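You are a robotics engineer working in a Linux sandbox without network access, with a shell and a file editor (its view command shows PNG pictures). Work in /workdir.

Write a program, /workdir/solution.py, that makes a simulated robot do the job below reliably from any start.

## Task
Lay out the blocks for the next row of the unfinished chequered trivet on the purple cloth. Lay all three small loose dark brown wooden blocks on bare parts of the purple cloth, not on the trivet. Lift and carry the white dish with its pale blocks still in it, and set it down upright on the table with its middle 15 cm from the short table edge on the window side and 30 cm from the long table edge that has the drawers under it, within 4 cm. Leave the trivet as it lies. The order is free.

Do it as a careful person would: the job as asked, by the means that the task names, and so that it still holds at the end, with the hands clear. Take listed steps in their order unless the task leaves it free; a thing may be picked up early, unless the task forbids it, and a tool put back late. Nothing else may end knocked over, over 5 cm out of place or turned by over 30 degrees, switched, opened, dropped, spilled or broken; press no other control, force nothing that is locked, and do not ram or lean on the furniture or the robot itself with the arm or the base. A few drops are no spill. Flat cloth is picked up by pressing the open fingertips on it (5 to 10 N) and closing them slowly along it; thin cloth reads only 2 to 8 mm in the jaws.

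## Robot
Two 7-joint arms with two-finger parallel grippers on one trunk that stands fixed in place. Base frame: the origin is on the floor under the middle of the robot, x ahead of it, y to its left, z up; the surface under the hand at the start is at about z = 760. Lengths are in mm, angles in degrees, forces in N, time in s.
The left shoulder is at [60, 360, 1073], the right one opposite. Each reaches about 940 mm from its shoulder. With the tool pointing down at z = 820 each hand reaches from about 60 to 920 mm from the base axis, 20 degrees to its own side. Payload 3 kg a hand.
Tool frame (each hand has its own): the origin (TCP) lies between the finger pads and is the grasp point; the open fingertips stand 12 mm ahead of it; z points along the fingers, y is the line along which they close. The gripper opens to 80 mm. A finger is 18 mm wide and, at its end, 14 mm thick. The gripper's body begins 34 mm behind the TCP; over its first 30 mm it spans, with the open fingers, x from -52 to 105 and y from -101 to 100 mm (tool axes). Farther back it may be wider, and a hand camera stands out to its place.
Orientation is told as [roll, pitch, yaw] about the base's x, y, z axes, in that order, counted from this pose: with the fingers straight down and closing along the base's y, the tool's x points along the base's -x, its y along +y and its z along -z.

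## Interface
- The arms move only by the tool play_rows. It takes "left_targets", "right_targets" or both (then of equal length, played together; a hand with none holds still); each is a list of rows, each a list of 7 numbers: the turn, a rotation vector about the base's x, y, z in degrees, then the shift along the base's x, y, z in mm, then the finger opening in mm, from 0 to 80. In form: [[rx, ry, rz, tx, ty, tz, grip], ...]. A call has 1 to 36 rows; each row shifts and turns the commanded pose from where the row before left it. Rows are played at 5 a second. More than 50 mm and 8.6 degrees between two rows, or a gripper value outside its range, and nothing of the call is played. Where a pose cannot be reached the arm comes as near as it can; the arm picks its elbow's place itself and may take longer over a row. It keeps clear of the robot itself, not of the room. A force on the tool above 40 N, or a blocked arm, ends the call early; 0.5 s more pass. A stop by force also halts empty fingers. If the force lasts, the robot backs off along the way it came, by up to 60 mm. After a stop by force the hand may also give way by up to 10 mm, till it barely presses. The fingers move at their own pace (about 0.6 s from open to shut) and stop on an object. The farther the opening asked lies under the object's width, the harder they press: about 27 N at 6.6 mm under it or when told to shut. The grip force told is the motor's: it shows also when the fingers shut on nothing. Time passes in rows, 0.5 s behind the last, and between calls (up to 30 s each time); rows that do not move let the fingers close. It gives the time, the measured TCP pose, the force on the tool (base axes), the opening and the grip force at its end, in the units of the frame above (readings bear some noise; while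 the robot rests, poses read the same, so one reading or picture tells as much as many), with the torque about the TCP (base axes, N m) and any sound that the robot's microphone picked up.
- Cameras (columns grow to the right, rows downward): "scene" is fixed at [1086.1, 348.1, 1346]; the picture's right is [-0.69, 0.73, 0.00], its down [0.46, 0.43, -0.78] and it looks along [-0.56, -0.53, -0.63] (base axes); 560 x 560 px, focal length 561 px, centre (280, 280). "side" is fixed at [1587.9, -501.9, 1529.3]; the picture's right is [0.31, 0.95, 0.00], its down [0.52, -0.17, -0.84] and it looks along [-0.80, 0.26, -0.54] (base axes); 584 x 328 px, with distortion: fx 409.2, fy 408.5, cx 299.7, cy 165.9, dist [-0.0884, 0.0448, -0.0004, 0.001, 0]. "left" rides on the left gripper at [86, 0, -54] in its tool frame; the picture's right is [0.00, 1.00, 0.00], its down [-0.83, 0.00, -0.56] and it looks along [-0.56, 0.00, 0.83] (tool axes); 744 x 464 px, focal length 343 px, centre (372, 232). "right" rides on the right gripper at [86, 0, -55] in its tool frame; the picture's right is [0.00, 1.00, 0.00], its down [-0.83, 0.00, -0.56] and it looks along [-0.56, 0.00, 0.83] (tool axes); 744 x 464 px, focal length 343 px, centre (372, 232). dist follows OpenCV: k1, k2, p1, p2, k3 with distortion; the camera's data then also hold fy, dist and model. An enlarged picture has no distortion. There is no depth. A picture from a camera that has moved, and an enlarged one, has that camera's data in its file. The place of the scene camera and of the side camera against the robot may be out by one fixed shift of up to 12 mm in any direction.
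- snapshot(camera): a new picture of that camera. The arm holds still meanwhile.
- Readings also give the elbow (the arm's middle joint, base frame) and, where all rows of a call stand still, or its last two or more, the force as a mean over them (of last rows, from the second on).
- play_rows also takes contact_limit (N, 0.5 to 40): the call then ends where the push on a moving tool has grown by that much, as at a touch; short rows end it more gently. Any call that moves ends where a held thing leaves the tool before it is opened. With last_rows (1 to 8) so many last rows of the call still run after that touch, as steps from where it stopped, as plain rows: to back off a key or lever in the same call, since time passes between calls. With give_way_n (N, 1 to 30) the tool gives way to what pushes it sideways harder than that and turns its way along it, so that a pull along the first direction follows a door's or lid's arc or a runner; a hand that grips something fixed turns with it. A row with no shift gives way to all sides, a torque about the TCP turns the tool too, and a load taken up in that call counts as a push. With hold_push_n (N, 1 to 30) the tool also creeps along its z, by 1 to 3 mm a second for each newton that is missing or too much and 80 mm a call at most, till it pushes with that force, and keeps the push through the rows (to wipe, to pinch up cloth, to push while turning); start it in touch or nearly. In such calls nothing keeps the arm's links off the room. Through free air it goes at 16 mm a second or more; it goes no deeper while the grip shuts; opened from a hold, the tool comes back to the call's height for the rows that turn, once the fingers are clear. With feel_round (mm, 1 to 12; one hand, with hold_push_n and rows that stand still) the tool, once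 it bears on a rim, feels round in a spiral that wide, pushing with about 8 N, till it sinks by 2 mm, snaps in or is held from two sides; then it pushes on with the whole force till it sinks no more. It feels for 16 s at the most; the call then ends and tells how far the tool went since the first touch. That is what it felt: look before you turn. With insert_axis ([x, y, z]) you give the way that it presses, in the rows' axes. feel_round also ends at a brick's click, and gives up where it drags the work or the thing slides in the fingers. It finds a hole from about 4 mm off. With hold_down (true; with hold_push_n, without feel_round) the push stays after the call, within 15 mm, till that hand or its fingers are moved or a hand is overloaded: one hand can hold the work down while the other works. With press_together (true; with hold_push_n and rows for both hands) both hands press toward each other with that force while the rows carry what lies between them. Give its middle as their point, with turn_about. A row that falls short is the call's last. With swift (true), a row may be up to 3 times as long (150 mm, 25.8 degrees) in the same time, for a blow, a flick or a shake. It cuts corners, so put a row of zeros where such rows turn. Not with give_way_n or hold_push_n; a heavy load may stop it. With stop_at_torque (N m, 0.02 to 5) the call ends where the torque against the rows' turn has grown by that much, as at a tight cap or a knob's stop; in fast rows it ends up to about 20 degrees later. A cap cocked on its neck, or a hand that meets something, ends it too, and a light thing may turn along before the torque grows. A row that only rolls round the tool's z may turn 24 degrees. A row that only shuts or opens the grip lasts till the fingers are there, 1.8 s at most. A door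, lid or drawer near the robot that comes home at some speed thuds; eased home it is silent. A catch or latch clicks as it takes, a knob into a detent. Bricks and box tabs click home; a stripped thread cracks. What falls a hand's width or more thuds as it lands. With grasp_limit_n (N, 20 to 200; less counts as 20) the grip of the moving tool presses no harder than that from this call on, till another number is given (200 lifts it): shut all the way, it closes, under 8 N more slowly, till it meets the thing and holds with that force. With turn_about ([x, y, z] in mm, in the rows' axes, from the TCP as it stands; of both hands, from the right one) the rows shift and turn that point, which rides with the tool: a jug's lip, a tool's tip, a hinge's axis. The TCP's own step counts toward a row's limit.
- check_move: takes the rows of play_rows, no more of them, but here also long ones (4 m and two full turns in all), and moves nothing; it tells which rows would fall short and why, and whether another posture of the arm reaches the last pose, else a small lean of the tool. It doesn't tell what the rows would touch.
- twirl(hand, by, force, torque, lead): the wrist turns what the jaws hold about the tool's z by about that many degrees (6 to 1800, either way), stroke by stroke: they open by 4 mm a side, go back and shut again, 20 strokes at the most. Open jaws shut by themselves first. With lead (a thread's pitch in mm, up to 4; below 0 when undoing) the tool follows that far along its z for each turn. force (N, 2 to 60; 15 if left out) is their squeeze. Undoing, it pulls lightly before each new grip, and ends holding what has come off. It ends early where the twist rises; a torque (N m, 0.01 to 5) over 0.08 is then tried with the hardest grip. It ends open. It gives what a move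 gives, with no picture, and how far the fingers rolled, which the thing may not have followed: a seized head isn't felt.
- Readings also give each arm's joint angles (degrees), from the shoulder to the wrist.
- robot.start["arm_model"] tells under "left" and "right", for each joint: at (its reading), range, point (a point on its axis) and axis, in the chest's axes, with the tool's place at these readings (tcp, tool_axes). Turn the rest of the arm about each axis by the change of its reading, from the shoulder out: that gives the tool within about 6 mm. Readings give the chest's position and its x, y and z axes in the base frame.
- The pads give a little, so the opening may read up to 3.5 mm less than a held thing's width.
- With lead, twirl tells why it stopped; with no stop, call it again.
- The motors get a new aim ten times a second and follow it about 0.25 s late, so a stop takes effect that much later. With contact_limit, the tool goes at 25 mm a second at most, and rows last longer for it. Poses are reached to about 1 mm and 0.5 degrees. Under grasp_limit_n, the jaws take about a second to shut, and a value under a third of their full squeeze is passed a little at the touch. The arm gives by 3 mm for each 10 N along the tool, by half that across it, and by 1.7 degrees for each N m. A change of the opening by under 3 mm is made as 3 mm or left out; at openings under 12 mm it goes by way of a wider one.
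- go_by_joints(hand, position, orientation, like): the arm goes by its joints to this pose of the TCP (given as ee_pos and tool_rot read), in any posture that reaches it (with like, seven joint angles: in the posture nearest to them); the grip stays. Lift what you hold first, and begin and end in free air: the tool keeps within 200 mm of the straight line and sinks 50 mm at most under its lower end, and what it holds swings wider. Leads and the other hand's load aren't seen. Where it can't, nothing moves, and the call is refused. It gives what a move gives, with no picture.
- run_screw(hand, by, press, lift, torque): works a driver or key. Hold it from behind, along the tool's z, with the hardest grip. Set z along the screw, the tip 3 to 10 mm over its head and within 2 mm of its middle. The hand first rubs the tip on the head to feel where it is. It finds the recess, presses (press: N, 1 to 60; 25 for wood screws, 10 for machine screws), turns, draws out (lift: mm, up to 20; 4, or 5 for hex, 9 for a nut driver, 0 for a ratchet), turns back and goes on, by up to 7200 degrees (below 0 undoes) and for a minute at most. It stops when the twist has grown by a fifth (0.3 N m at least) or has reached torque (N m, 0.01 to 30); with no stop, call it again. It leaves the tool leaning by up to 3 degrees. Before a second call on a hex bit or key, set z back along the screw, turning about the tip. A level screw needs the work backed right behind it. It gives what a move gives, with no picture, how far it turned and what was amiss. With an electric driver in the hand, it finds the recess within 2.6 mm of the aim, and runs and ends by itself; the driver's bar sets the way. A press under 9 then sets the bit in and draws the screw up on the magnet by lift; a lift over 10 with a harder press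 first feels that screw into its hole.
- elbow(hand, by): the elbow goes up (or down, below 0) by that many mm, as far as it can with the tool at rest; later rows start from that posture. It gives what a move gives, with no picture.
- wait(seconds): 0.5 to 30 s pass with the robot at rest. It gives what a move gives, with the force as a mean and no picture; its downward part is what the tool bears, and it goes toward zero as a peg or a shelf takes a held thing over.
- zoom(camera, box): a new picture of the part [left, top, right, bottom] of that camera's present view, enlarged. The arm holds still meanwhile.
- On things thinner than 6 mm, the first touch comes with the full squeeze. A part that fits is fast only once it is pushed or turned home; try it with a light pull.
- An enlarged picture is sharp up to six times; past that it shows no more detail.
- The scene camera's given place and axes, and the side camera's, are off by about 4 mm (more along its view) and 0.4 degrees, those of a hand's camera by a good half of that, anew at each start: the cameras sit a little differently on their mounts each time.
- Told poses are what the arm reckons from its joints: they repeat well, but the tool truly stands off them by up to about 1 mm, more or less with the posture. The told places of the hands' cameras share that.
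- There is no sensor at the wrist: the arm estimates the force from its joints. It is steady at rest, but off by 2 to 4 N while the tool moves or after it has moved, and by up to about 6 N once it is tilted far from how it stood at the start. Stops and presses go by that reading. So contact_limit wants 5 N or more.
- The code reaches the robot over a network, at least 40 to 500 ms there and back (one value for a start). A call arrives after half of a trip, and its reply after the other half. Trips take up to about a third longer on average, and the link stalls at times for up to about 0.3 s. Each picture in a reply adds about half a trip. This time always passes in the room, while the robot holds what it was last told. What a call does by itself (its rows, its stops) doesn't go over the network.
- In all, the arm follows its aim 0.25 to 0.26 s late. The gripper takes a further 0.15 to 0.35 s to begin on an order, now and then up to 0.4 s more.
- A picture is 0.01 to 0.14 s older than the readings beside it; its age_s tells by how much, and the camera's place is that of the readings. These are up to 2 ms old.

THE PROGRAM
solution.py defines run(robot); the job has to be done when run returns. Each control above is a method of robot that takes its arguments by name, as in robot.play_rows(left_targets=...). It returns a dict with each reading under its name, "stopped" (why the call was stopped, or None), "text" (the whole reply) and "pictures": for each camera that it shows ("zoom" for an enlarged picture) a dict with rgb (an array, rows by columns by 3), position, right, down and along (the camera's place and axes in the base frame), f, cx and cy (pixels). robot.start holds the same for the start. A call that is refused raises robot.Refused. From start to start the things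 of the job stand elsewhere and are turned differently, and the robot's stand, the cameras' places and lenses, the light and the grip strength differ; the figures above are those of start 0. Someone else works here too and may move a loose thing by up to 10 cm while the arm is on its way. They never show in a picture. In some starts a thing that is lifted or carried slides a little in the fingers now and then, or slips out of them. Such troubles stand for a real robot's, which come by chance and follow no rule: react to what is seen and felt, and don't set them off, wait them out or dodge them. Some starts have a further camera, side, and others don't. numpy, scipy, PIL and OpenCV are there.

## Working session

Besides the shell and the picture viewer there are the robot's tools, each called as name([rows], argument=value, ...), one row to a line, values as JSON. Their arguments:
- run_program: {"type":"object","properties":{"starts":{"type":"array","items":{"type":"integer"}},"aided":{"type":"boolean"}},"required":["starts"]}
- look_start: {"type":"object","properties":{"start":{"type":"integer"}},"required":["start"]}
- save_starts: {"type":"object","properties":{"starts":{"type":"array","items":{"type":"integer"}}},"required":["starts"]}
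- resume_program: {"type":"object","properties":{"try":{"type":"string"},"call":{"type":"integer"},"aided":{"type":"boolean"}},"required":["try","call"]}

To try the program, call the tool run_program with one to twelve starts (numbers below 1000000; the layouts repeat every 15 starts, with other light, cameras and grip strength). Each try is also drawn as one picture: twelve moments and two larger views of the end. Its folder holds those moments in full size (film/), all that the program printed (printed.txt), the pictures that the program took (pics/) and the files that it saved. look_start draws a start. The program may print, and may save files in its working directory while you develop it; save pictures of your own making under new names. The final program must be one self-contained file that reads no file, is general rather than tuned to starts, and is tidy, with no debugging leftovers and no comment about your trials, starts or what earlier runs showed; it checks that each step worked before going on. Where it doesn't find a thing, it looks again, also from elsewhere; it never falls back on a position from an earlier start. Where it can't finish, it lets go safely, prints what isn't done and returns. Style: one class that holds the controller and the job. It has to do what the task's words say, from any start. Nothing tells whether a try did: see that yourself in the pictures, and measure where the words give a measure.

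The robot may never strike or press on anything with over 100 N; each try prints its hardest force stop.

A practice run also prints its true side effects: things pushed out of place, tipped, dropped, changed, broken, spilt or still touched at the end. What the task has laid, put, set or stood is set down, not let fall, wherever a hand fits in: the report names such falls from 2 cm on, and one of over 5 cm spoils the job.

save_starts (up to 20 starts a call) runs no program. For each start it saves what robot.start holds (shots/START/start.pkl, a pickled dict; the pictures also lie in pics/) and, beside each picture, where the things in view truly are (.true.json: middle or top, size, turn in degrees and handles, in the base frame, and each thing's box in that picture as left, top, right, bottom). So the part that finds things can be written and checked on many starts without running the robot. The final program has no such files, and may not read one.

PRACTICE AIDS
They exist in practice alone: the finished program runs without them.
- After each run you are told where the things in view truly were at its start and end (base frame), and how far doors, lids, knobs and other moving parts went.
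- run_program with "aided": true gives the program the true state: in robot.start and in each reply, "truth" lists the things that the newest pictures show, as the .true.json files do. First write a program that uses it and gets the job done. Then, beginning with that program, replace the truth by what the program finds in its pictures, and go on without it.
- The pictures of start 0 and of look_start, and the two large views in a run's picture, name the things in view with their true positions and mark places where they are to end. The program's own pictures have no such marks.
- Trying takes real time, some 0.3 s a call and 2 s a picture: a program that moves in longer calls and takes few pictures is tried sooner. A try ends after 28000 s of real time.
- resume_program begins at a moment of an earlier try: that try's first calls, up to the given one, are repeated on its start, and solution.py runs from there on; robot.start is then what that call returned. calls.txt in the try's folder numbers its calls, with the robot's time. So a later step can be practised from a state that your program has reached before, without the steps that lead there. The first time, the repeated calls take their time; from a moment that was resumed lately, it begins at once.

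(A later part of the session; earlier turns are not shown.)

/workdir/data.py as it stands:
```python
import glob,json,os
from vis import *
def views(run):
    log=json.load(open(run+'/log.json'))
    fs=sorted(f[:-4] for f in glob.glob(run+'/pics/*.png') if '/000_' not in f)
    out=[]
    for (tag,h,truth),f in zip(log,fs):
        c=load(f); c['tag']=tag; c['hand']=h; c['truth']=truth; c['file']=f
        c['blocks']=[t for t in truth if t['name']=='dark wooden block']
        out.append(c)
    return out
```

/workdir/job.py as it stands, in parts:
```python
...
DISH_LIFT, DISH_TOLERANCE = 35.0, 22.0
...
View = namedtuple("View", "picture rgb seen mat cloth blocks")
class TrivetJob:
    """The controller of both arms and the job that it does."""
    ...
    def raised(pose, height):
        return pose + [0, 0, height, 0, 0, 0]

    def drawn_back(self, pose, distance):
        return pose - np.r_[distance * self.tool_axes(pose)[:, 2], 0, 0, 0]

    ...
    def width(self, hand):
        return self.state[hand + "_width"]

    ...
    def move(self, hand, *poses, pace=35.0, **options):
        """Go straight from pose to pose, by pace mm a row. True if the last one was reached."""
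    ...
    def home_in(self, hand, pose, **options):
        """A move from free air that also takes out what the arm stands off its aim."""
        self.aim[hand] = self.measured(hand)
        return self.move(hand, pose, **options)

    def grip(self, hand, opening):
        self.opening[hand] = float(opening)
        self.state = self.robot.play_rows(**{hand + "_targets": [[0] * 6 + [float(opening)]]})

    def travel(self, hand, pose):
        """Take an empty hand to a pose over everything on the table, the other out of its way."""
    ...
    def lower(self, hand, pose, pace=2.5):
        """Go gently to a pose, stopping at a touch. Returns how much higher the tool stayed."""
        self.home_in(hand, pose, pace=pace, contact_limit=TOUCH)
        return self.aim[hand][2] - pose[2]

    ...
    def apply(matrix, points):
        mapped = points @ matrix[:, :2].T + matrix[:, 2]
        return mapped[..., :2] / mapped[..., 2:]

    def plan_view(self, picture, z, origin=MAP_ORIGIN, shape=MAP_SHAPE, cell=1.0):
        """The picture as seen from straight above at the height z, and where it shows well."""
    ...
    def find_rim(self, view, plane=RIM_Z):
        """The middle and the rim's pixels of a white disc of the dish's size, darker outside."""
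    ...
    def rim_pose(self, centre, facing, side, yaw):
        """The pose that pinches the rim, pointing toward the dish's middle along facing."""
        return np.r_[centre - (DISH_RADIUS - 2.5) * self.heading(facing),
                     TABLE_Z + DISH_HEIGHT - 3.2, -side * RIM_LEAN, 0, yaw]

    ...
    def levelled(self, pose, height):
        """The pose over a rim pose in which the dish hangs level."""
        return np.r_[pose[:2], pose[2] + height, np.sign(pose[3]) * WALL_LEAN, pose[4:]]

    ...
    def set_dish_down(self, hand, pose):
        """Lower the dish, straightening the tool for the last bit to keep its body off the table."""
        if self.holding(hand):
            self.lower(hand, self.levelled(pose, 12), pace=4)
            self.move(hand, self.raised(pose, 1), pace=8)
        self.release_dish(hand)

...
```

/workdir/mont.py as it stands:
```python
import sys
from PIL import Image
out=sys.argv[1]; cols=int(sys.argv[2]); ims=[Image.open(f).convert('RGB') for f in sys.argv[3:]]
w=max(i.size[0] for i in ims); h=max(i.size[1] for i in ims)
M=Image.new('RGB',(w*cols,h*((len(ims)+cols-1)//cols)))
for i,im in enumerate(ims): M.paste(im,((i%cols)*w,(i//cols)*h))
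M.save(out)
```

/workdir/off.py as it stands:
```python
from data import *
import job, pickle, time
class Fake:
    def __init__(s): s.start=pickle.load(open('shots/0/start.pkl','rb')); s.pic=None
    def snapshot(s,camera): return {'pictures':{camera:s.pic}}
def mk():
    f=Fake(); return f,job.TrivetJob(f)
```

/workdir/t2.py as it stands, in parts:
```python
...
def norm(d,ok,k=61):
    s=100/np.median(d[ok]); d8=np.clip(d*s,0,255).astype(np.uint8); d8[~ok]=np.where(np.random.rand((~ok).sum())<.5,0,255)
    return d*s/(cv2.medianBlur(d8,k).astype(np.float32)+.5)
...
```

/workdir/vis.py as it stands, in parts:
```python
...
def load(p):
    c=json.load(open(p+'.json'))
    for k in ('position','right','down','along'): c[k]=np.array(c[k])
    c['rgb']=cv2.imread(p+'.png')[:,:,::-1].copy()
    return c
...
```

resume_program(try="014_start1000", call=90)

```text
start 1000: the program ran to its end; ended at 422 s after 93 calls; force stops 0; side effects: pale block was pushed out of place; pale block was pushed out of place; pale block was pushed out of place; picture: runs/016_start1000/film.png
truly, at the start (base frame, mm): dark wooden block middle [708.0, 67.0, 764.0], turned -119.0 degrees; microfibre cloth middle [850.0, 5.0, 761.0], its own corners [[910.0, 115.0, 762.0], [727.0, 39.0, 762.0], [789.0, -107.0, 762.0], [974.0, -26.0, 762.0]], 100% lying open; dark wooden block middle [667.0, 130.0, 764.0], turned 124.0 degrees; dark wooden block middle [784.0, 151.0, 764.0], turned -138.0 degrees; white dish middle [750.0, -370.0, 772.0], turned 180.0 degrees; bamboo mat top [1300.0, -160.0, 760.0], turned -180.0 degrees; line spool middle [686.0, -218.0, 771.0], turned 180.0 degrees; threading needle middle [690.0, -92.0, 761.0], turned -80.0 degrees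; spool line middle [745.0, -233.0, 764.0]; pale wooden block middle [717.0, -347.0, 768.0], turned -32.0 degrees; pale wooden block middle [748.0, -344.0, 776.0], turned 8.0 degrees; pale wooden block middle [740.0, -347.0, 768.0], turned -69.0 degrees; pale wooden block middle [753.0, -337.0, 768.0], turned -68.0 degrees; pale wooden block middle [741.0, -367.0, 776.0], turned 32.0 degrees; working line middle [732.0, -17.0, 762.0]; pale wooden block middle [736.0, -375.0, 768.0], turned -69.0 degrees
truly, at the end (base frame, mm): dark wooden block middle [797.0, -67.0, 767.0], turned -157.0 degrees; microfibre cloth middle [850.0, 5.0, 761.0], its own corners [[910.0, 115.0, 762.0], [727.0, 39.0, 762.0], [789.0, -107.0, 762.0], [974.0, -26.0, 762.0]], 100% lying open; dark wooden block middle [781.0, -46.0, 767.0], turned 113.0 degrees; dark wooden block middle [748.0, 36.0, 768.0], turned -157.0 degrees; white dish middle [708.0, 173.0, 772.0], turned 146.0 degrees; bamboo mat top [1300.0, -160.0, 760.0], turned -180.0 degrees; rubber stamp middle [615.0, -500.0, 797.0], turned -180.0 degrees; ink pad middle [750.0, -520.0, 768.0], turned -90.0 degrees
truly, parts that move: block pair turns from 0 (shut) to 16 (open) degrees: -0 at the start, -0 to -0 on the way, -0 at the end; block pair turns from 0 (shut) to 16 (open) degrees: -0 at the start, -0 to -0 on the way, -0 at the end; block pair turns from 0 (shut) to 16 (open) degrees: -0 at the start, -0 to -0 on the way, -0 at the end; block pair turns from 0 (shut) to 16 (open) degrees: -0 at the start, -0 to -0 on the way, -0 at the end; block pair turns from 0 (shut) to 16 (open) degrees: -0 at the start, -0 to -0 on the way, -0 at the end; block pair turns from 0 (shut) to 16 (open) degrees: -0 at the start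, -0 to -0 on the way, -0 at the end; block pair turns from 0 (shut) to 16 (open) degrees: -0 at the start, -0 to -0 on the way, -0 at the end; block pair turns from 0 (shut) to 16 (open) degrees: -0 at the start, -0 to -0 on the way, -0 at the end
Done: the blocks lie on the cloth and the dish stands at its place.
```

```bash
cd /workdir; python tr.py 016_start1000 1 | cut -c1-190 | tail -32; P=runs/016_start1000/pics; ls $P | grep png | tail -18 | tr '\n' ' '
```

```text
#18 find_rim = Rim([ 748.6 -368.5],55)
#26 calibrate = None [ 0.3 0.2 -0.7 -0 -0.1 0 ]
#35 calibrate = None [ 0.9 -0.3 0.4 -0 0 -0 ]
#37 find_corner = True [[554.6 467 ], [[ 1 0]
#40 find_cloth = True
#42 choose_spot = None
#42 lay_blocks = 0
#46 find_rim = Rim([ 749.9 -369 ],120)
#46 find_rim = Rim([ 751.3 -366.6],120)
#46 fit_dish = Dish([ 750.6 -367.8],0,[0 0 0]) [ 751.1 -367.8 -5.8 -0.1 -1.4 2.7]
#46 plan_dish = [right, [ 672.8 -354.1 781.8 -22 0 80 ], [629.5 182.9 781.8 -22 0 80 ]]
#46 dish_route = arr 758,-345 792,-278 843,-210 822,-143 758,-77 726,-10 717,57 711,124
#48 find_rim = Rim([ 747.1 -368.2],73)
#53 pick_dish = True
INJECT drop dish 0.3 [ 763. -199.  817.  -36.    0.   80.]
#67 find_rim = Rim([ 839.5 -209.9],120)
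#67 find_rim = Rim([ 840.1 -208.7],120)
#67 fit_dish = Dish([ 839.8 -209.3],0,[0 0 0]) [ 839.5 -209.2 -2.3 -0.2 -1 2 ]
#67 plan_dish = [right, [ 812.8 -283.5 781.8 -22 0 160 ], [638.9 129.6 781.8 -22 0 120 ]]
#67 dish_route = arr 912,-192 919,-143 881,-95 823,-48 781,-1 756,46 737,93 719,139
#69 find_rim = Rim([ 840.7 -211.8],72)
#74 pick_dish = True
#85 find_rim = Rim([708.6 173.2],120)
#85 find_rim = Rim([708.1 174.5],120)
#85 fit_dish = Dish([708.4 173.9],0,[0 0 0]) [707.9 173.9 -2.9 0.1 -0.9 2.1]
#85 move_dish = True
#87 choose_spot = None
#87 lay_blocks = 0
#91 find_rim = Rim([708.5 174.4],120)
#91 find_rim = Rim([707.7 175 ],120)
#91 fit_dish = Dish([708.1 174.7],0,[0 0 0]) [707.7 174.5 -2.2 0.4 -0.7 1.9]
#91 move_dish = True
158_left.png 162_right.png 164_right.png 166_right.png 168_right.png 171_right.png 181_scene.png 184_scene.png 185_right.png 189_right.png 191_right.png 193_right.png 203_right.png 209_right.png 211_right.png 214_right.png 216_right.png 218_right.png 
```

```bash
cd /workdir; P=runs/016_start1000/pics; python mont.py v/a.png 2 $P/166_right.png $P/189_right.png $P/181_scene.png $P/209_right.png
```

```text
(no output)
```

View /workdir/v/a.png

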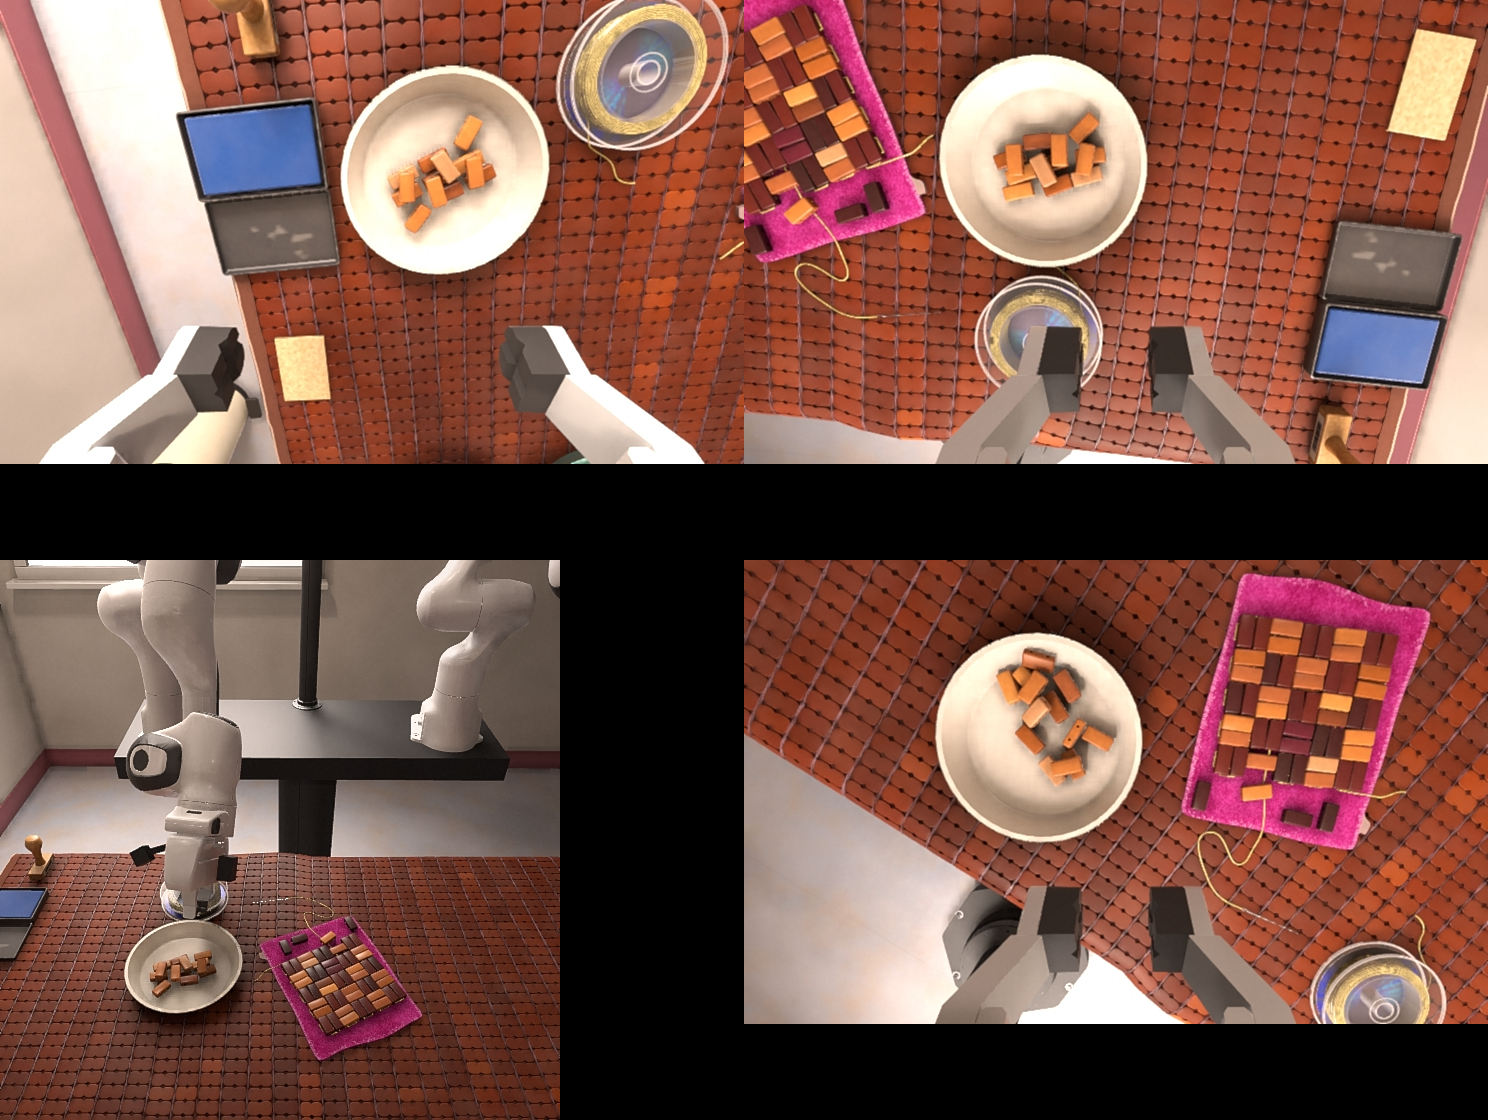

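```bash
cd /workdir; grep -E "^ +#(5[0-9]|7[0-9]|8[01]) " runs/016_start1000/trace.txt | cut -c1-260; P=runs/016_start1000/pics; python mont.py v/a.png 2 $P/193_right.png $P/203_right.png
```

```text
      #50 t324.5 right n11 [671.7, -354.8, 782.7] [-21.8, -0.1, 80.0] w21.5 F[0.8, -1.5, 1.7] M[0.12, 0.31, -0.07]  
      #51 t325.7 right n1 [672.6, -355.5, 785.4] [-23.2, -0.4, 79.9] w4.5 F[-0.4, -1.8, 4.2] M[-0.21, -0.3, -0.21]  
      #52 t328.1 right n9 [671.6, -355.5, 793.9] [-36.1, 0.0, 80.0] w2.2 F[0.5, -1.6, 1.6] M[0.16, 0.27, -0.06]  
      #53 t329.4 right n4 [671.8, -355.1, 817.0] [-36.1, 0.0, 80.0] w2.2 F[1.5, -1.6, 1.1] M[0.18, 0.31, -0.08]  
      #54 t332.9 right n14 [762.3, -200.6, 817.0] [-36.1, 0.1, 80.1] w2.2 F[-0.1, -0.6, 1.0] M[0.04, 0.15, -0.28]  
      #55 t334.5 right n1 [762.2, -200.1, 817.3] [-36.1, 0.0, 80.1] w40.2 F[0.0, -1.1, 1.8] M[0.18, 0.06, -0.12]  
      #56 wait {'seconds': 1}
      #57 snapshot {'camera': 'scene'}
      #58 t337.4 right n3 [747.9, -197.7, 837.5] [-36.1, 0.0, 80.1] w40.2 F[-0.1, -1.2, 1.1] M[0.22, -0.04, -0.09]  
      #59 t338.6 right n1 [747.9, -197.6, 837.7] [-36.1, 0.0, 80.1] w0.0 F[-0.2, -1.1, 1.5] M[0.26, -0.01, -0.13]  
      #70 t360.0 right n4 [810.4, -292.6, 804.4] [-22.2, 0.1, 160.1] w23.0 F[-1.0, -1.8, 0.4] M[0.05, -0.22, -0.29]  
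      #71 t362.8 right n11 [812.5, -284.0, 781.9] [-21.7, 0.3, 160.1] w23.0 F[-0.3, -0.3, 1.7] M[0.01, 0.07, -0.06]  
      #72 t364.0 right n1 [813.5, -283.3, 784.9] [-22.9, 0.1, 160.0] w4.8 F[0.1, -1.1, 4.0] M[0.73, -0.19, -0.21]  
      #73 t366.4 right n9 [812.2, -283.4, 793.2] [-35.7, 0.0, 159.8] w2.2 F[1.0, -1.2, -2.1] M[0.15, -0.04, -0.15]  
      #74 t367.7 right n4 [812.5, -283.8, 816.8] [-35.7, 0.0, 159.8] w2.0 F[1.0, -0.4, -2.7] M[0.11, 0.09, -0.25]  
      #75 t375.5 right n36 [734.3, -68.7, 816.6] [-35.8, 0.1, 139.3] w2.0 F[-0.1, -1.4, -0.4] M[0.29, -0.11, -0.11]  
      #76 t380.7 right n23 [637.8, 129.5, 816.4] [-35.7, 0.0, 120.0] w2.0 F[0.2, -3.9, -0.4] M[0.35, 0.0, 0.1]  
      #77 snapshot {'camera': 'right'}
      #78 t382.8 right n7 [639.7, 129.3, 794.5] [-36.1, 0.2, 120.1] w2.0 F[-0.6, -1.0, 0.4] M[0.25, 0.29, -0.15]  
      #79 t385.9 right n12 [640.0, 130.0, 787.7] [-23.2, 0.1, 119.9] w3.5 F[1.1, 0.9, 6.7] M[0.23, -0.47, -0.14]  
      #80 t387.9 right n1 [640.1, 129.8, 787.9] [-23.8, 0.0, 120.0] w20.2 F[0.2, -1.6, -0.4] M[0.26, 0.0, -0.17]  
      #81 t389.6 right n5 [624.2, 121.5, 825.2] [-22.2, 0.1, 120.1] w20.2 F[-1.4, -2.3, -0.8] M[0.32, -0.09, -0.07]  
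```

View /workdir/v/a.png

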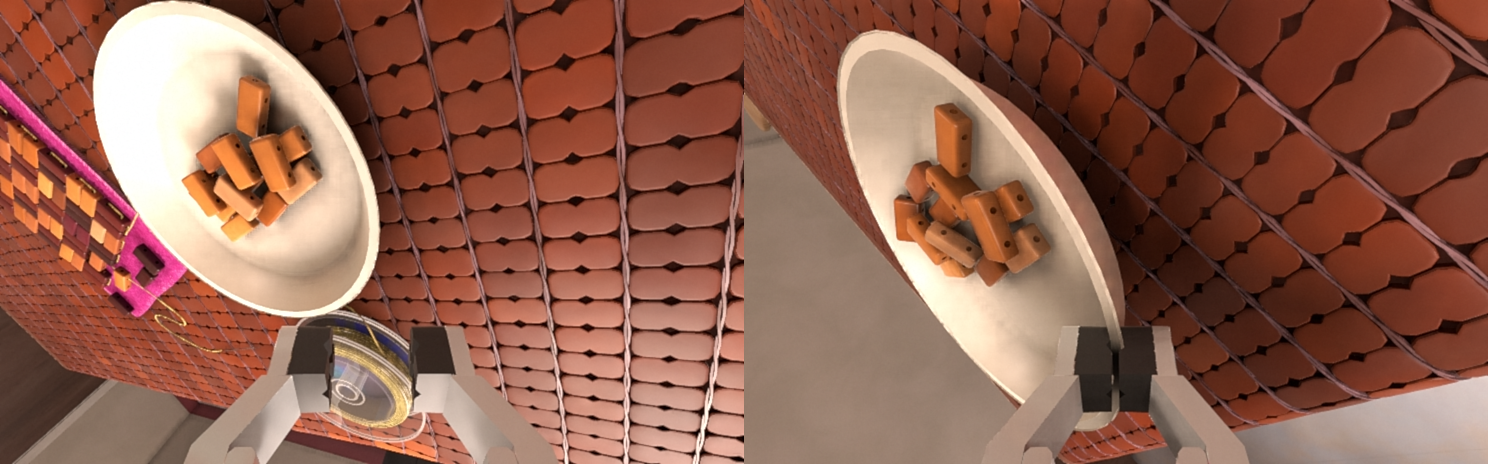

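```bash
cd /workdir; cat > ih.py <<'EOF'
import sys,glob,json,re,numpy as np,cv2
ims=[]
for run in sys.argv[1:]:
    tr=open(f'runs/{run}/trace.txt').read()
    for m in re.finditer(r'INHANDDISH (\d+) (\w+) (.*)',tr):
        n=int(m.group(1)); k=len(re.findall(r'#\d+ snapshot',tr[:m.start()]))
        fs=sorted(f for f in glob.glob(f'runs/{run}/pics/*.png') if '/000_' not in f)
        f=fs[k-1]; print(run,n,f.split('/')[-1])
        im=cv2.imread(f)[:, :, :]; im=cv2.resize(im[:,40:704],None,fx=.55,fy=.55,interpolation=cv2.INTER_AREA)
        cv2.putText(im,run[4:],(200,20),0,.6,(0,255,0),2); ims.append(im)
while len(ims)%4: ims.append(ims[0]*0)
cv2.imwrite('v/a.png',np.vstack([np.hstack(ims[i:i+4]) for i in range(0,len(ims),4)]))
EOF
python ih.py $(cd runs; ls -d 012_* 013_* 014_*) | tr '\n' ';'
```

```text
012_start12 146 179_right.png;012_start13 104 129_right.png;012_start14 105 131_right.png;013_start102 141 173_right.png;013_start117 141 175_right.png;013_start131 126 156_right.png;013_start146 122 151_right.png;014_start1000 102 127_right.png;014_start1001 123 151_right.png;014_start1002 160 196_right.png;014_start1003 101 127_right.png;014_start1004 102 128_right.png;
```

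View /workdir/v/a.png

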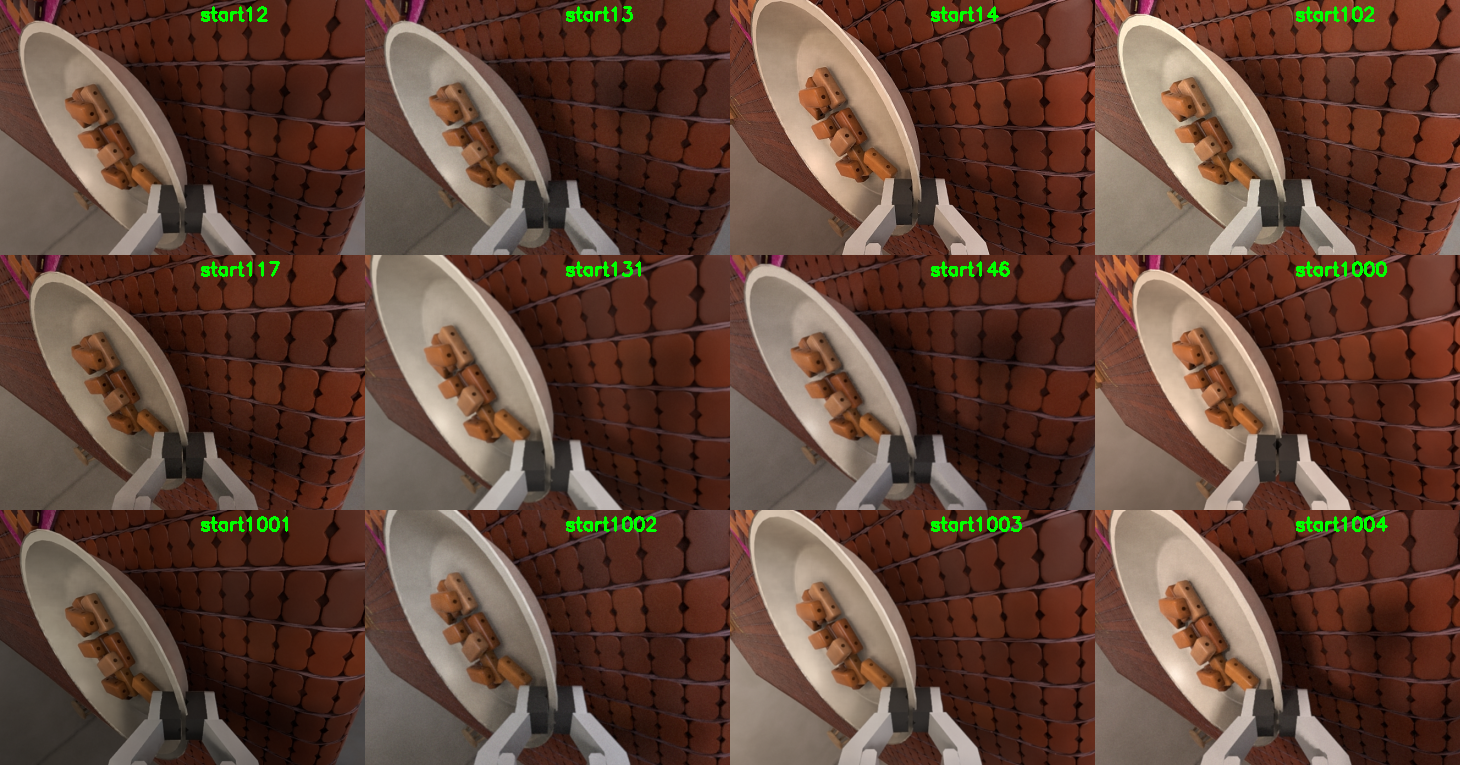

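```bash
cd /workdir; grep -E "^ +#(8[1-5]) " runs/016_start1000/trace.txt | cut -c1-260; for r in 1000 1002 1004; do grep -A6 INHANDDISH runs/014_start$r/trace.txt | grep ' M\[' | cut -c1-200; echo; done; ls runs/016_start1000/film; python - <<'EOF'
import cv2,glob,numpy as np,json
from off import *
import job
f,J=mk()
ims=[]
for r in sorted(glob.glob('runs/013_*')+glob.glob('runs/014_*'))+['runs/016_start1000']:
    c=load(sorted(glob.glob(r+'/pics/*_right.png'))[-1][:-4]); c['error']=np.zeros(6)
    rim=J.find_rim(job.View(c,*[None]*5))
    rgb,_=J.plan_view(c,770,rim.xy-90,(280,280),180/280); ims.append(rgb[...,::-1].astype(np.uint8))
cv2.imwrite('v/a.png',np.vstack([np.hstack(ims[:5]),np.hstack(ims[5:])]))
EOF
```

```text
      #81 t389.6 right n5 [624.2, 121.5, 825.2] [-22.2, 0.1, 120.1] w20.2 F[-1.4, -2.3, -0.8] M[0.32, -0.09, -0.07]  
      #82 t394.6 right n22 [702.3, 93.3, 974.5] [0.0, 25.2, -144.6] w20.2 F[-1.4, -0.4, -0.1] M[0.2, -0.2, -0.25]  
      #83 snapshot {'camera': 'right'}
      #84 t397.4 right n5 [632.3, 179.7, 974.5] [0.0, 25.2, -136.5] w20.2 F[0.1, -3.0, -0.4] M[0.15, 0.09, 0.0]  
      #85 snapshot {'camera': 'right'}
      #103 t230.2 right n7 [633.2, 200.1, 794.0] [-35.9, -0.2, 68.1] w1.8 F[0.8, 0.0, 1.4] M[0.01, 0.0, -0.08]  
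      #104 t233.2 right n12 [634.7, 201.1, 792.0] [-22.3, -0.4, 67.8] w2.2 F[-2.4, -1.6, 13.7] M[-0.18, -0.28, -0.26]  
      #105 t235.1 right n1 [634.8, 201.1, 792.3] [-22.6, -0.4, 67.8] w20.2 F[-0.1, 1.1, 0.1] M[-0.08, -0.01, -0.27]  
      #106 t236.7 right n5 [618.6, 206.6, 823.8] [-21.8, -0.1, 67.8] w20.2 F[-0.5, 0.5, -0.9] M[-0.1, 0.03, -0.19]  

      #161 t426.5 right n7 [632.6, 147.2, 793.7] [-36.1, -0.2, 69.9] w2.7 F[0.4, -0.6, -0.4] M[0.0, 0.25, 0.0]  
      #162 t429.9 right n12 [633.0, 147.5, 785.7] [-23.1, -0.1, 70.3] w5.3 F[-1.0, 0.6, 5.1] M[-0.28, -0.5, 0.0]  
      #163 t431.8 right n1 [633.2, 147.5, 785.5] [-23.1, 0.1, 70.3] w20.1 F[0.0, 0.5, 0.4] M[-0.02, 0.12, -0.13]  
      #164 t433.7 right n5 [616.7, 152.6, 824.8] [-22.0, 0.0, 70.3] w20.1 F[-0.2, -1.1, 0.9] M[0.1, 0.14, -0.13]  

      #103 t238.7 right n8 [632.1, 198.3, 794.4] [-36.2, -0.2, 70.1] w2.4 F[-1.2, 1.6, -0.9] M[-0.12, -0.04, 0.01]  
      #104 t241.7 right n12 [632.2, 199.1, 784.5] [-22.8, 0.1, 70.0] w5.1 F[-1.6, 0.0, 1.8] M[-0.17, -0.38, 0.15]  
      #105 t242.7 right n1 [632.3, 198.9, 783.5] [-22.4, -0.2, 70.0] w20.1 F[-1.1, -0.5, 0.2] M[0.06, -0.06, 0.12]  
      #106 t244.3 right n5 [616.2, 204.7, 824.4] [-22.4, -0.2, 70.0] w20.1 F[0.2, 0.0, 0.0] M[0.13, 0.1, 0.14]  

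00_197s.png
01_210s.png
02_237s.png
03_251s.png
04_267s.png
05_298s.png
06_318s.png
07_336s.png
08_339s.png
09_360s.png
10_402s.png
11_422s.png
```

View /workdir/v/a.png

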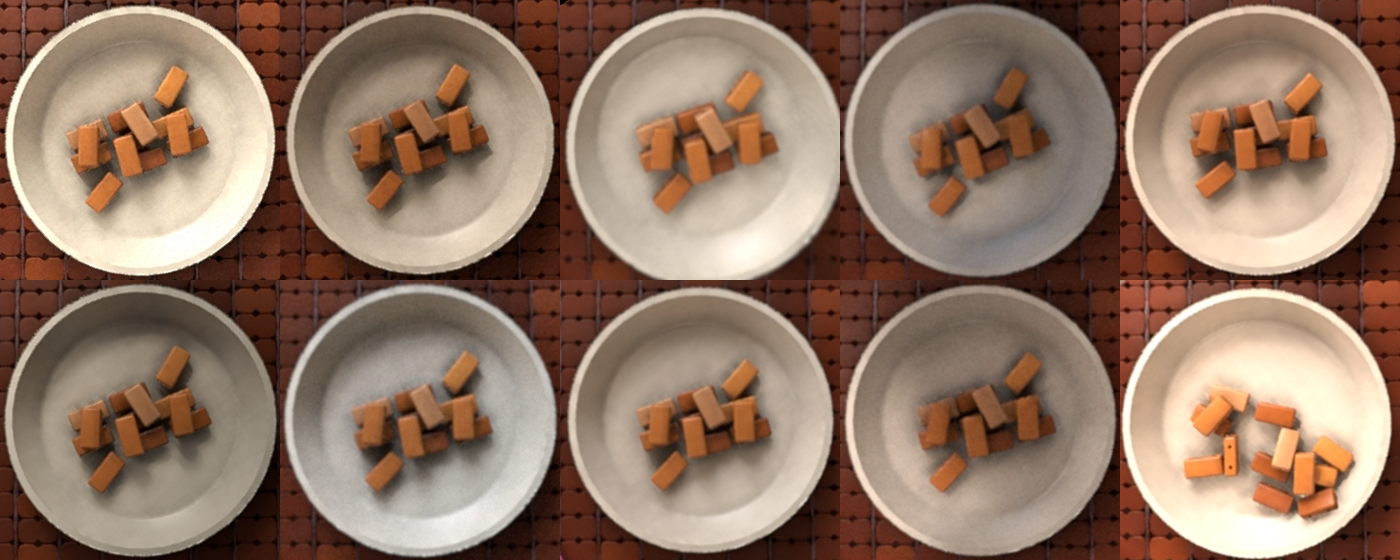

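```bash
cd /workdir; sed -n 163,174p runs/016_start1000/calls.txt; cat > probe1.py <<'EOF'


def run(robot):
    np.set_printoptions(suppress=True, precision=1)
    J = TrivetJob(robot); h = 'right'; J.opening[h] = 0.0
    out = open('trace.txt', 'w')
    def show(tag):
        r = robot.snapshot(camera=h)
        d = [(t['centre'], t.get('yaw'), t.get('tilt')) for t in r.get('truth', []) if t['name'] == 'white dish']
        p = [t['centre'] for t in r.get('truth', []) if t['name'].startswith('pale')][:3]
        print(tag, J.state[h + '_ee_pos'], J.state[h + '_tool_rot'], J.width(h), J.state[h + '_ft_force'], d, p, file=out, flush=True)
    pose = np.array([638.9, 129.6, 781.8, -22, 0, 120])
    show('start')
    J.lower(h, J.levelled(pose, 12), pace=4); show('low')
    J.move(h, J.raised(pose, 1), pace=8); show('down')
    J.grip(h, 20); show('open')
    J.move(h, J.drawn_back(J.aim[h], 45), pace=10); show('back')
    J.travel(h, np.array([702.3, 93.3, 974.5, 0, 25, -144.6])); show('view')
EOF
cat job.py probe1.py > solution.py
```

```text
163 366.4 s play_rows
164 367.7 s play_rows
165 375.5 s play_rows
166 380.7 s play_rows
167 380.8 s snapshot
168 382.8 s play_rows
169 385.9 s play_rows
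170 387.9 s play_rows
171 389.6 s play_rows
172 394.6 s play_rows
173 394.6 s snapshot
174 397.4 s play_rows
```

resume_program(try="016_start1000", call=167, aided=true)

```text
start 1000: the program ran to its end; ended at 401 s after 13 calls; force stops 0; side effects: pale block was pushed out of place; pale block was pushed out of place; picture: runs/017_start1000/film.png
truly, at the start (base frame, mm): dark wooden block middle [708.0, 67.0, 764.0], turned -119.0 degrees; microfibre cloth middle [850.0, 5.0, 761.0], its own corners [[910.0, 115.0, 762.0], [727.0, 39.0, 762.0], [789.0, -107.0, 762.0], [974.0, -26.0, 762.0]], 100% lying open; dark wooden block middle [667.0, 130.0, 764.0], turned 124.0 degrees; dark wooden block middle [784.0, 151.0, 764.0], turned -138.0 degrees; white dish middle [750.0, -370.0, 772.0], turned 180.0 degrees; bamboo mat top [1300.0, -160.0, 760.0], turned -180.0 degrees; line spool middle [686.0, -218.0, 771.0], turned 180.0 degrees; threading needle middle [690.0, -92.0, 761.0], turned -80.0 degrees; spool line middle [745.0, -233.0, 764.0]; pale wooden block middle [717.0, -347.0, 768.0], turned -32.0 degrees; pale wooden block middle [748.0, -344.0, 776.0], turned 8.0 degrees; pale wooden block middle [740.0, -347.0, 768.0], turned -69.0 degrees; pale wooden block middle [753.0, -337.0, 768.0], turned -68.0 degrees; pale wooden block middle [741.0, -367.0, 776.0], turned 32.0 degrees; working line middle [732.0, -17.0, 762.0]; pale wooden block middle [736.0, -375.0, 768.0], turned -69.0 degrees
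truly, at the end (base frame, mm): dark wooden block middle [797.0, -67.0, 767.0], turned -157.0 degrees; microfibre cloth middle [850.0, 5.0, 761.0], its own corners [[910.0, 115.0, 762.0], [727.0, 39.0, 762.0], [789.0, -107.0, 762.0], [974.0, -26.0, 762.0]], 100% lying open; dark wooden block middle [781.0, -46.0, 767.0], turned 113.0 degrees; dark wooden block middle [748.0, 36.0, 768.0], turned -157.0 degrees; white dish middle [707.0, 169.0, 772.0], turned 145.0 degrees; bamboo mat top [1300.0, -160.0, 760.0], turned -180.0 degrees; pale wooden block middle [695.0, 146.0, 776.0], turned -24.0 degrees; pale wooden block middle [714.0, 153.0, 776.0], turned -24.0 degrees; pale wooden block middle [723.0, 126.0, 768.0], turned -38.0 degrees; pale wooden block middle [699.0, 137.0, 768.0], turned -111.0 degrees; pale wooden block middle [705.0, 170.0, 776.0], turned 2.0 degrees; pale wooden block middle [682.0, 147.0, 768.0], turned -111.0 degrees; pale wooden block middle [707.0, 162.0, 768.0], turned -102.0 degrees; pale wooden block middle [723.0, 163.0, 768.0], turned -110.0 degrees; pale wooden block middle [720.0, 185.0, 776.0], turned -22.0 degrees; pale wooden block middle [693.0, 171.0, 768.0], turned -107.0 degrees
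truly, parts that move: block pair turns from 0 (shut) to 16 (open) degrees: -0 at the start, -0 to -0 on the way, -0 at the end; block pair turns from 0 (shut) to 16 (open) degrees: -0 at the start, -0 to -0 on the way, -0 at the end; block pair turns from 0 (shut) to 16 (open) degrees: -0 at the start, -0 to -0 on the way, -0 at the end; block pair turns from 0 (shut) to 16 (open) degrees: -0 at the start, -0 to -0 on the way, -0 at the end; block pair turns from 0 (shut) to 16 (open) degrees: -0 at the start, -0 to -0 on the way, -0 at the end; block pair turns from 0 (shut) to 16 (open) degrees: -0 at the start, -0 to -0 on the way, -0 at the end; block pair turns from 0 (shut) to 16 (open) degrees: -0 at the start, -0 to -0 on the way, -0 at the end; block pair turns from 0 (shut) to 16 (open) degrees: -0 at the start, -0 to -0 on the way, -0 at the end
```

```bash
cd /workdir; r=$(ls -d runs/017_*); cat $r/trace.txt; python - <<'EOF'
import glob,cv2,numpy as np
fs=sorted(glob.glob('runs/017_*/pics/*_right.png'))[-6:]
ims=[cv2.resize(cv2.imread(f),None,fx=.66,fy=.66,interpolation=cv2.INTER_AREA) for f in fs]
cv2.imwrite('v/a.png',np.vstack([np.hstack(ims[:3]),np.hstack(ims[3:])]))
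EOF
```

```text
start [637.6, 129.6, 817.0] [-35.9, 0.0, 120.1] 2.2 [0.1, -3.4, -0.4] [([705.0, 169.0, 807.0], 146.0, 1)] [[680.0, 147.0, 803.0], [692.0, 146.0, 811.0], [695.0, 137.0, 803.0]]
low [639.2, 129.3, 793.8] [-35.9, 0.1, 120.1] 2.2 [0.0, -1.4, 0.6] [([706.0, 169.0, 784.0], 146.0, 1)] [[681.0, 146.0, 780.0], [694.0, 146.0, 788.0], [697.0, 137.0, 780.0]]
down [640.5, 129.9, 787.2] [-23.5, 0.1, 120.1] 4.2 [-1.0, -0.8, 5.1] [([707.0, 169.0, 775.0], 145.0, 2)] [[681.0, 146.0, 772.0], [694.0, 146.0, 779.0], [697.0, 137.0, 771.0]]
open [640.6, 129.9, 787.4] [-23.5, 0.0, 120.1] 19.8 [-0.7, -1.0, -1.5] [([707.0, 169.0, 772.0], 145.0, 0)] [[682.0, 147.0, 768.0], [695.0, 146.0, 776.0], [699.0, 137.0, 768.0]]
back [624.2, 120.6, 824.6] [-21.9, 0.1, 120.1] 19.8 [-0.9, -2.0, -0.8] [([707.0, 169.0, 772.0], 145.0, 0)] [[682.0, 147.0, 768.0], [695.0, 146.0, 776.0], [699.0, 137.0, 768.0]]
view [695.7, 95.5, 965.9] [-2.0, 22.7, -119.9] 19.8 [-1.1, -2.0, -0.4] [([707.0, 169.0, 772.0], 145.0, 0)] [[695.0, 146.0, 776.0], [714.0, 153.0, 776.0], [723.0, 126.0, 768.0]]
```

View /workdir/v/a.png

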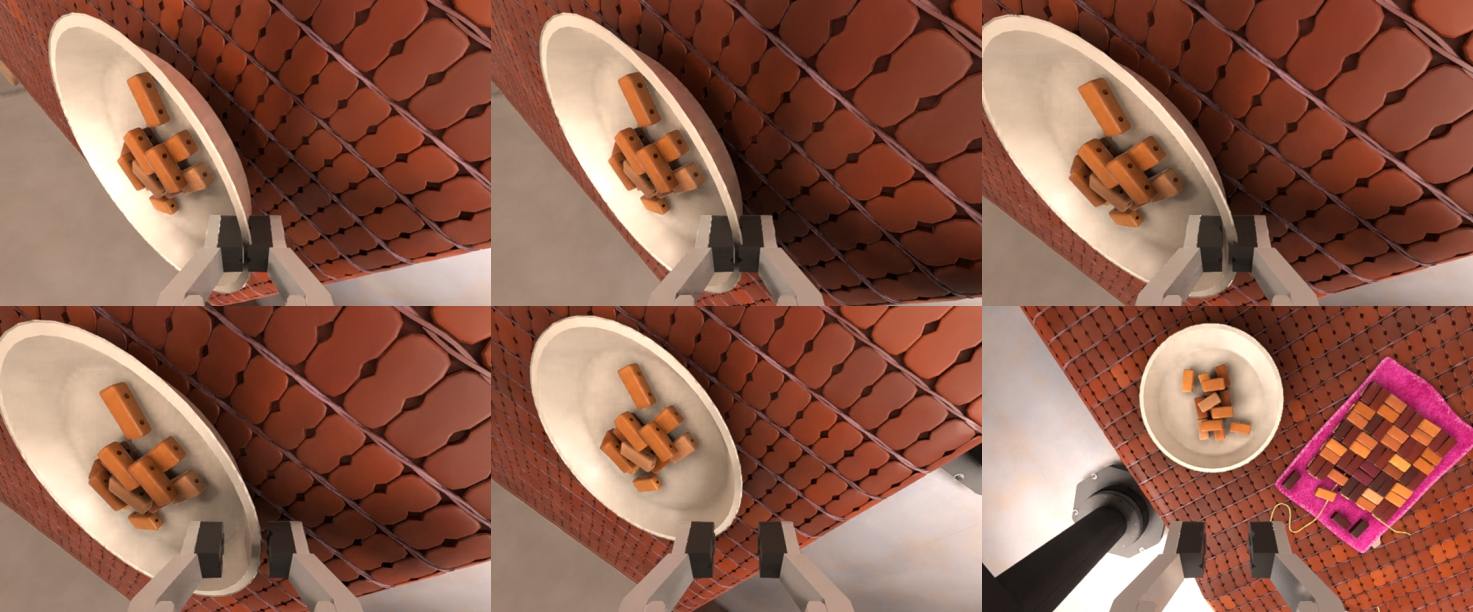

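```bash
cd /workdir; cat > probe2.py <<'EOF'


def run(robot):
    np.set_printoptions(suppress=True, precision=1)
    J = TrivetJob(robot); h = 'right'; J.opening[h] = 0.0; J.active = h
    out = open('trace.txt', 'w'); last = [None]; D = [None]
    def show(tag, r=None):
        r = r or J.state
        T = r.get('truth', [])
        d = [t for t in T if t['name'] == 'white dish']
        if not d: print(tag, 'no dish', file=out, flush=True); return
        d = d[0]; D[0] = np.array(d['centre'][:2])
        R = Rotation.from_euler('z', -d['yaw'], degrees=True)
        P = np.array([R.apply(np.array(t['centre']) - d['centre'])[:2] for t in T if t['name'].startswith('pale')])
        mv = -1
        if last[0] is not None and len(P):
            mv = np.median(np.linalg.norm(P[:, None] - last[0], axis=2).min(axis=1))
        if len(P): last[0] = P
        print(f"{tag} z{J.state[h + '_ee_pos'][2]} r{J.state[h + '_tool_rot'][0]} w{J.width(h)} Fz{J.state[h + '_ft_force'][2]} d{d['centre']} t{d.get('tilt')} mv{mv:.1f}", file=out, flush=True)
    pose = np.array([638.9, 129.6, 781.8, -22, 0, 120])
    show('start', robot.snapshot(camera=h))
    for i in range(14):
        J.lower(h, J.levelled(pose, 12), pace=4); show('low')
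        J.move(h, J.raised(pose, 1), pace=8); show('down')
        J.grip(h, 20); show('open')
        J.move(h, J.drawn_back(J.aim[h], 45), pace=10); show('back')
        J.move(h, J.raised(J.aim[h], 45)); show('up', robot.snapshot(camera=h))
        facing = (30, 10, 20, 0, 40, -10, 30)[i % 7]
        pose = J.rim_pose(D[0] + [(0, 0), (2, 0), (-2, 0), (0, 2), (3, 3)][i % 5], facing, 1, facing + 90)
        J.opening[h] = 22.0
        J.travel(h, J.drawn_back(pose, 70))
        J.home_in(h, J.drawn_back(pose, 25), pace=15)
        J.lower(h, pose); show('in')
        J.grip(h, 0); show('shut')
        J.move(h, J.levelled(pose, 12), pace=10)
        J.move(h, J.levelled(pose, DISH_LIFT), pace=6); show('lift')
    J.set_dish_down(h, pose)
EOF
cat job.py probe2.py > solution.py
```

```text
(no output)
```

resume_program(try="016_start1000", call=167, aided=true)

```text
start 1000: the program ran to its end; ended at 678 s after 173 calls; force stops 0; side effects: pale block was pushed out of place; pale block was pushed out of place; pale block was pushed out of place; pale block was pushed out of place; pale block was pushed out of place; pale block was pushed out of place; picture: runs/018_start1000/film.png
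truly, at the start (base frame, mm): dark wooden block middle [708.0, 67.0, 764.0], turned -119.0 degrees; microfibre cloth middle [850.0, 5.0, 761.0], its own corners [[910.0, 115.0, 762.0], [727.0, 39.0, 762.0], [789.0, -107.0, 762.0], [974.0, -26.0, 762.0]], 100% lying open; dark wooden block middle [667.0, 130.0, 764.0], turned 124.0 degrees; dark wooden block middle [784.0, 151.0, 764.0], turned -138.0 degrees; white dish middle [750.0, -370.0, 772.0], turned 180.0 degrees; bamboo mat top [1300.0, -160.0, 760.0], turned -180.0 degrees; line spool middle [686.0, -218.0, 771.0], turned 180.0 degrees; threading needle middle [690.0, -92.0, 761.0], turned -80.0 degrees; spool line middle [745.0, -233.0, 764.0]; pale wooden block middle [717.0, -347.0, 768.0], turned -32.0 degrees; pale wooden block middle [748.0, -344.0, 776.0], turned 8.0 degrees; pale wooden block middle [740.0, -347.0, 768.0], turned -69.0 degrees; pale wooden block middle [753.0, -337.0, 768.0], turned -68.0 degrees; pale wooden block middle [741.0, -367.0, 776.0], turned 32.0 degrees; working line middle [732.0, -17.0, 762.0]; pale wooden block middle [736.0, -375.0, 768.0], turned -69.0 degrees
truly, at the end (base frame, mm): dark wooden block middle [797.0, -67.0, 767.0], turned -157.0 degrees; microfibre cloth middle [850.0, 5.0, 761.0], its own corners [[910.0, 115.0, 762.0], [727.0, 39.0, 762.0], [789.0, -107.0, 762.0], [974.0, -26.0, 762.0]], 100% lying open; dark wooden block middle [781.0, -46.0, 767.0], turned 113.0 degrees; dark wooden block middle [748.0, 36.0, 768.0], turned -157.0 degrees; white dish middle [705.0, 199.0, 772.0], turned 156.0 degrees; bamboo mat top [1300.0, -160.0, 760.0], turned -180.0 degrees; pale wooden block middle [706.0, 180.0, 768.0], turned -98.0 degrees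; pale wooden block middle [715.0, 175.0, 776.0], turned -19.0 degrees; pale wooden block middle [712.0, 209.0, 768.0], turned -115.0 degrees; pale wooden block middle [728.0, 173.0, 768.0], turned -102.0 degrees; pale wooden block middle [727.0, 195.0, 770.0], turned -29.0 degrees; pale wooden block middle [716.0, 231.0, 777.0], turned -178.0 degrees; pale wooden block middle [741.0, 168.0, 768.0], turned -97.0 degrees; pale wooden block middle [733.0, 203.0, 768.0], turned -28.0 degrees; pale wooden block middle [730.0, 229.0, 768.0], turned -75.0 degrees; pale wooden block middle [751.0, 187.0, 770.0], turned 3.0 degrees
```

```bash
cd /workdir; r=$(ls -d runs/018_*); head -9 $r/trace.txt; echo; grep -E "^down" $r/trace.txt; echo; awk '{m=substr($NF,3)+0; if (m>1.5) print}' $r/trace.txt; grep -c "no dish" $r/trace.txt
```

```text
start z816.7 r-35.9 w2.2 Fz-0.4 d[705.0, 169.0, 807.0] t1 mv-1.0
low z793.6 r-35.8 w2.2 Fz0.3 d[707.0, 169.0, 783.0] t1 mv0.7
down z787.6 r-23.6 w4.2 Fz5.8 d[707.0, 169.0, 775.0] t2 mv0.0
open z787.3 r-23.6 w19.5 Fz0.2 d[707.0, 169.0, 772.0] t0 mv1.0
back z824.2 r-22.0 w19.5 Fz-1.3 d[707.0, 169.0, 772.0] t0 mv0.0
up z869.7 r-22.0 w19.5 Fz-0.8 d[707.0, 169.0, 772.0] t0 mv0.0
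in z781.2 r-21.7 w22.5 Fz0.6 d[707.0, 169.0, 772.0] t0 mv0.0
shut z784.8 r-23.1 w4.8 Fz4.1 d[706.0, 169.0, 774.0] t1 mv0.5
lift z817.0 r-35.9 w2.2 Fz-0.5 d[704.0, 169.0, 808.0] t1 mv1.2

down z787.6 r-23.6 w4.2 Fz5.8 d[707.0, 169.0, 775.0] t2 mv0.0
down z787.3 r-23.9 w4.2 Fz6.1 d[705.0, 170.0, 775.0] t2 mv1.0
down z787.4 r-23.8 w4.2 Fz5.8 d[705.0, 176.0, 775.0] t2 mv1.4
down z787.1 r-23.5 w5.8 Fz4.3 d[702.0, 180.0, 774.0] t1 mv1.0
down z786.3 r-23.6 w6.0 Fz5.7 d[703.0, 182.0, 774.0] t1 mv1.0
down z788.3 r-23.9 w4.0 Fz5.7 d[706.0, 184.0, 775.0] t3 mv0.6
down z787.3 r-23.6 w4.2 Fz5.8 d[705.0, 187.0, 775.0] t2 mv0.0
down z788.9 r-23.8 w5.5 Fz5.7 d[709.0, 184.0, 776.0] t3 mv0.7
down z787.0 r-23.7 w4.2 Fz5.2 d[710.0, 177.0, 774.0] t2 mv0.5
down z786.3 r-23.5 w4.5 Fz4.7 d[708.0, 186.0, 774.0] t2 mv0.0
down z788.4 r-23.7 w5.8 Fz6.9 d[710.0, 192.0, 776.0] t3 mv0.5
down z787.6 r-23.4 w6.2 Fz5.8 d[709.0, 191.0, 775.0] t2 mv1.0
down z788.3 r-24.1 w4.0 Fz4.6 d[707.0, 194.0, 775.0] t3 mv1.0
down z787.3 r-23.4 w4.2 Fz6.6 d[704.0, 199.0, 775.0] t3 mv1.0

shut z785.0 r-23.4 w4.8 Fz3.7 d[706.0, 176.0, 774.0] t1 mv2.9
open z787.6 r-23.9 w19.5 Fz0.1 d[705.0, 176.0, 772.0] t0 mv2.0
lift z816.8 r-36.0 w3.5 Fz0.5 d[704.0, 178.0, 804.0] t1 mv21.1
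shut z785.2 r-23.4 w6.2 Fz3.5 d[709.0, 184.0, 774.0] t2 mv2.0
shut z784.7 r-23.3 w4.5 Fz3.5 d[710.0, 178.0, 774.0] t1 mv4.1
shut z784.6 r-23.5 w4.8 Fz4.2 d[707.0, 185.0, 774.0] t1 mv3.8
shut z785.5 r-23.2 w4.5 Fz4.4 d[708.0, 194.0, 774.0] t2 mv1.6
0
```

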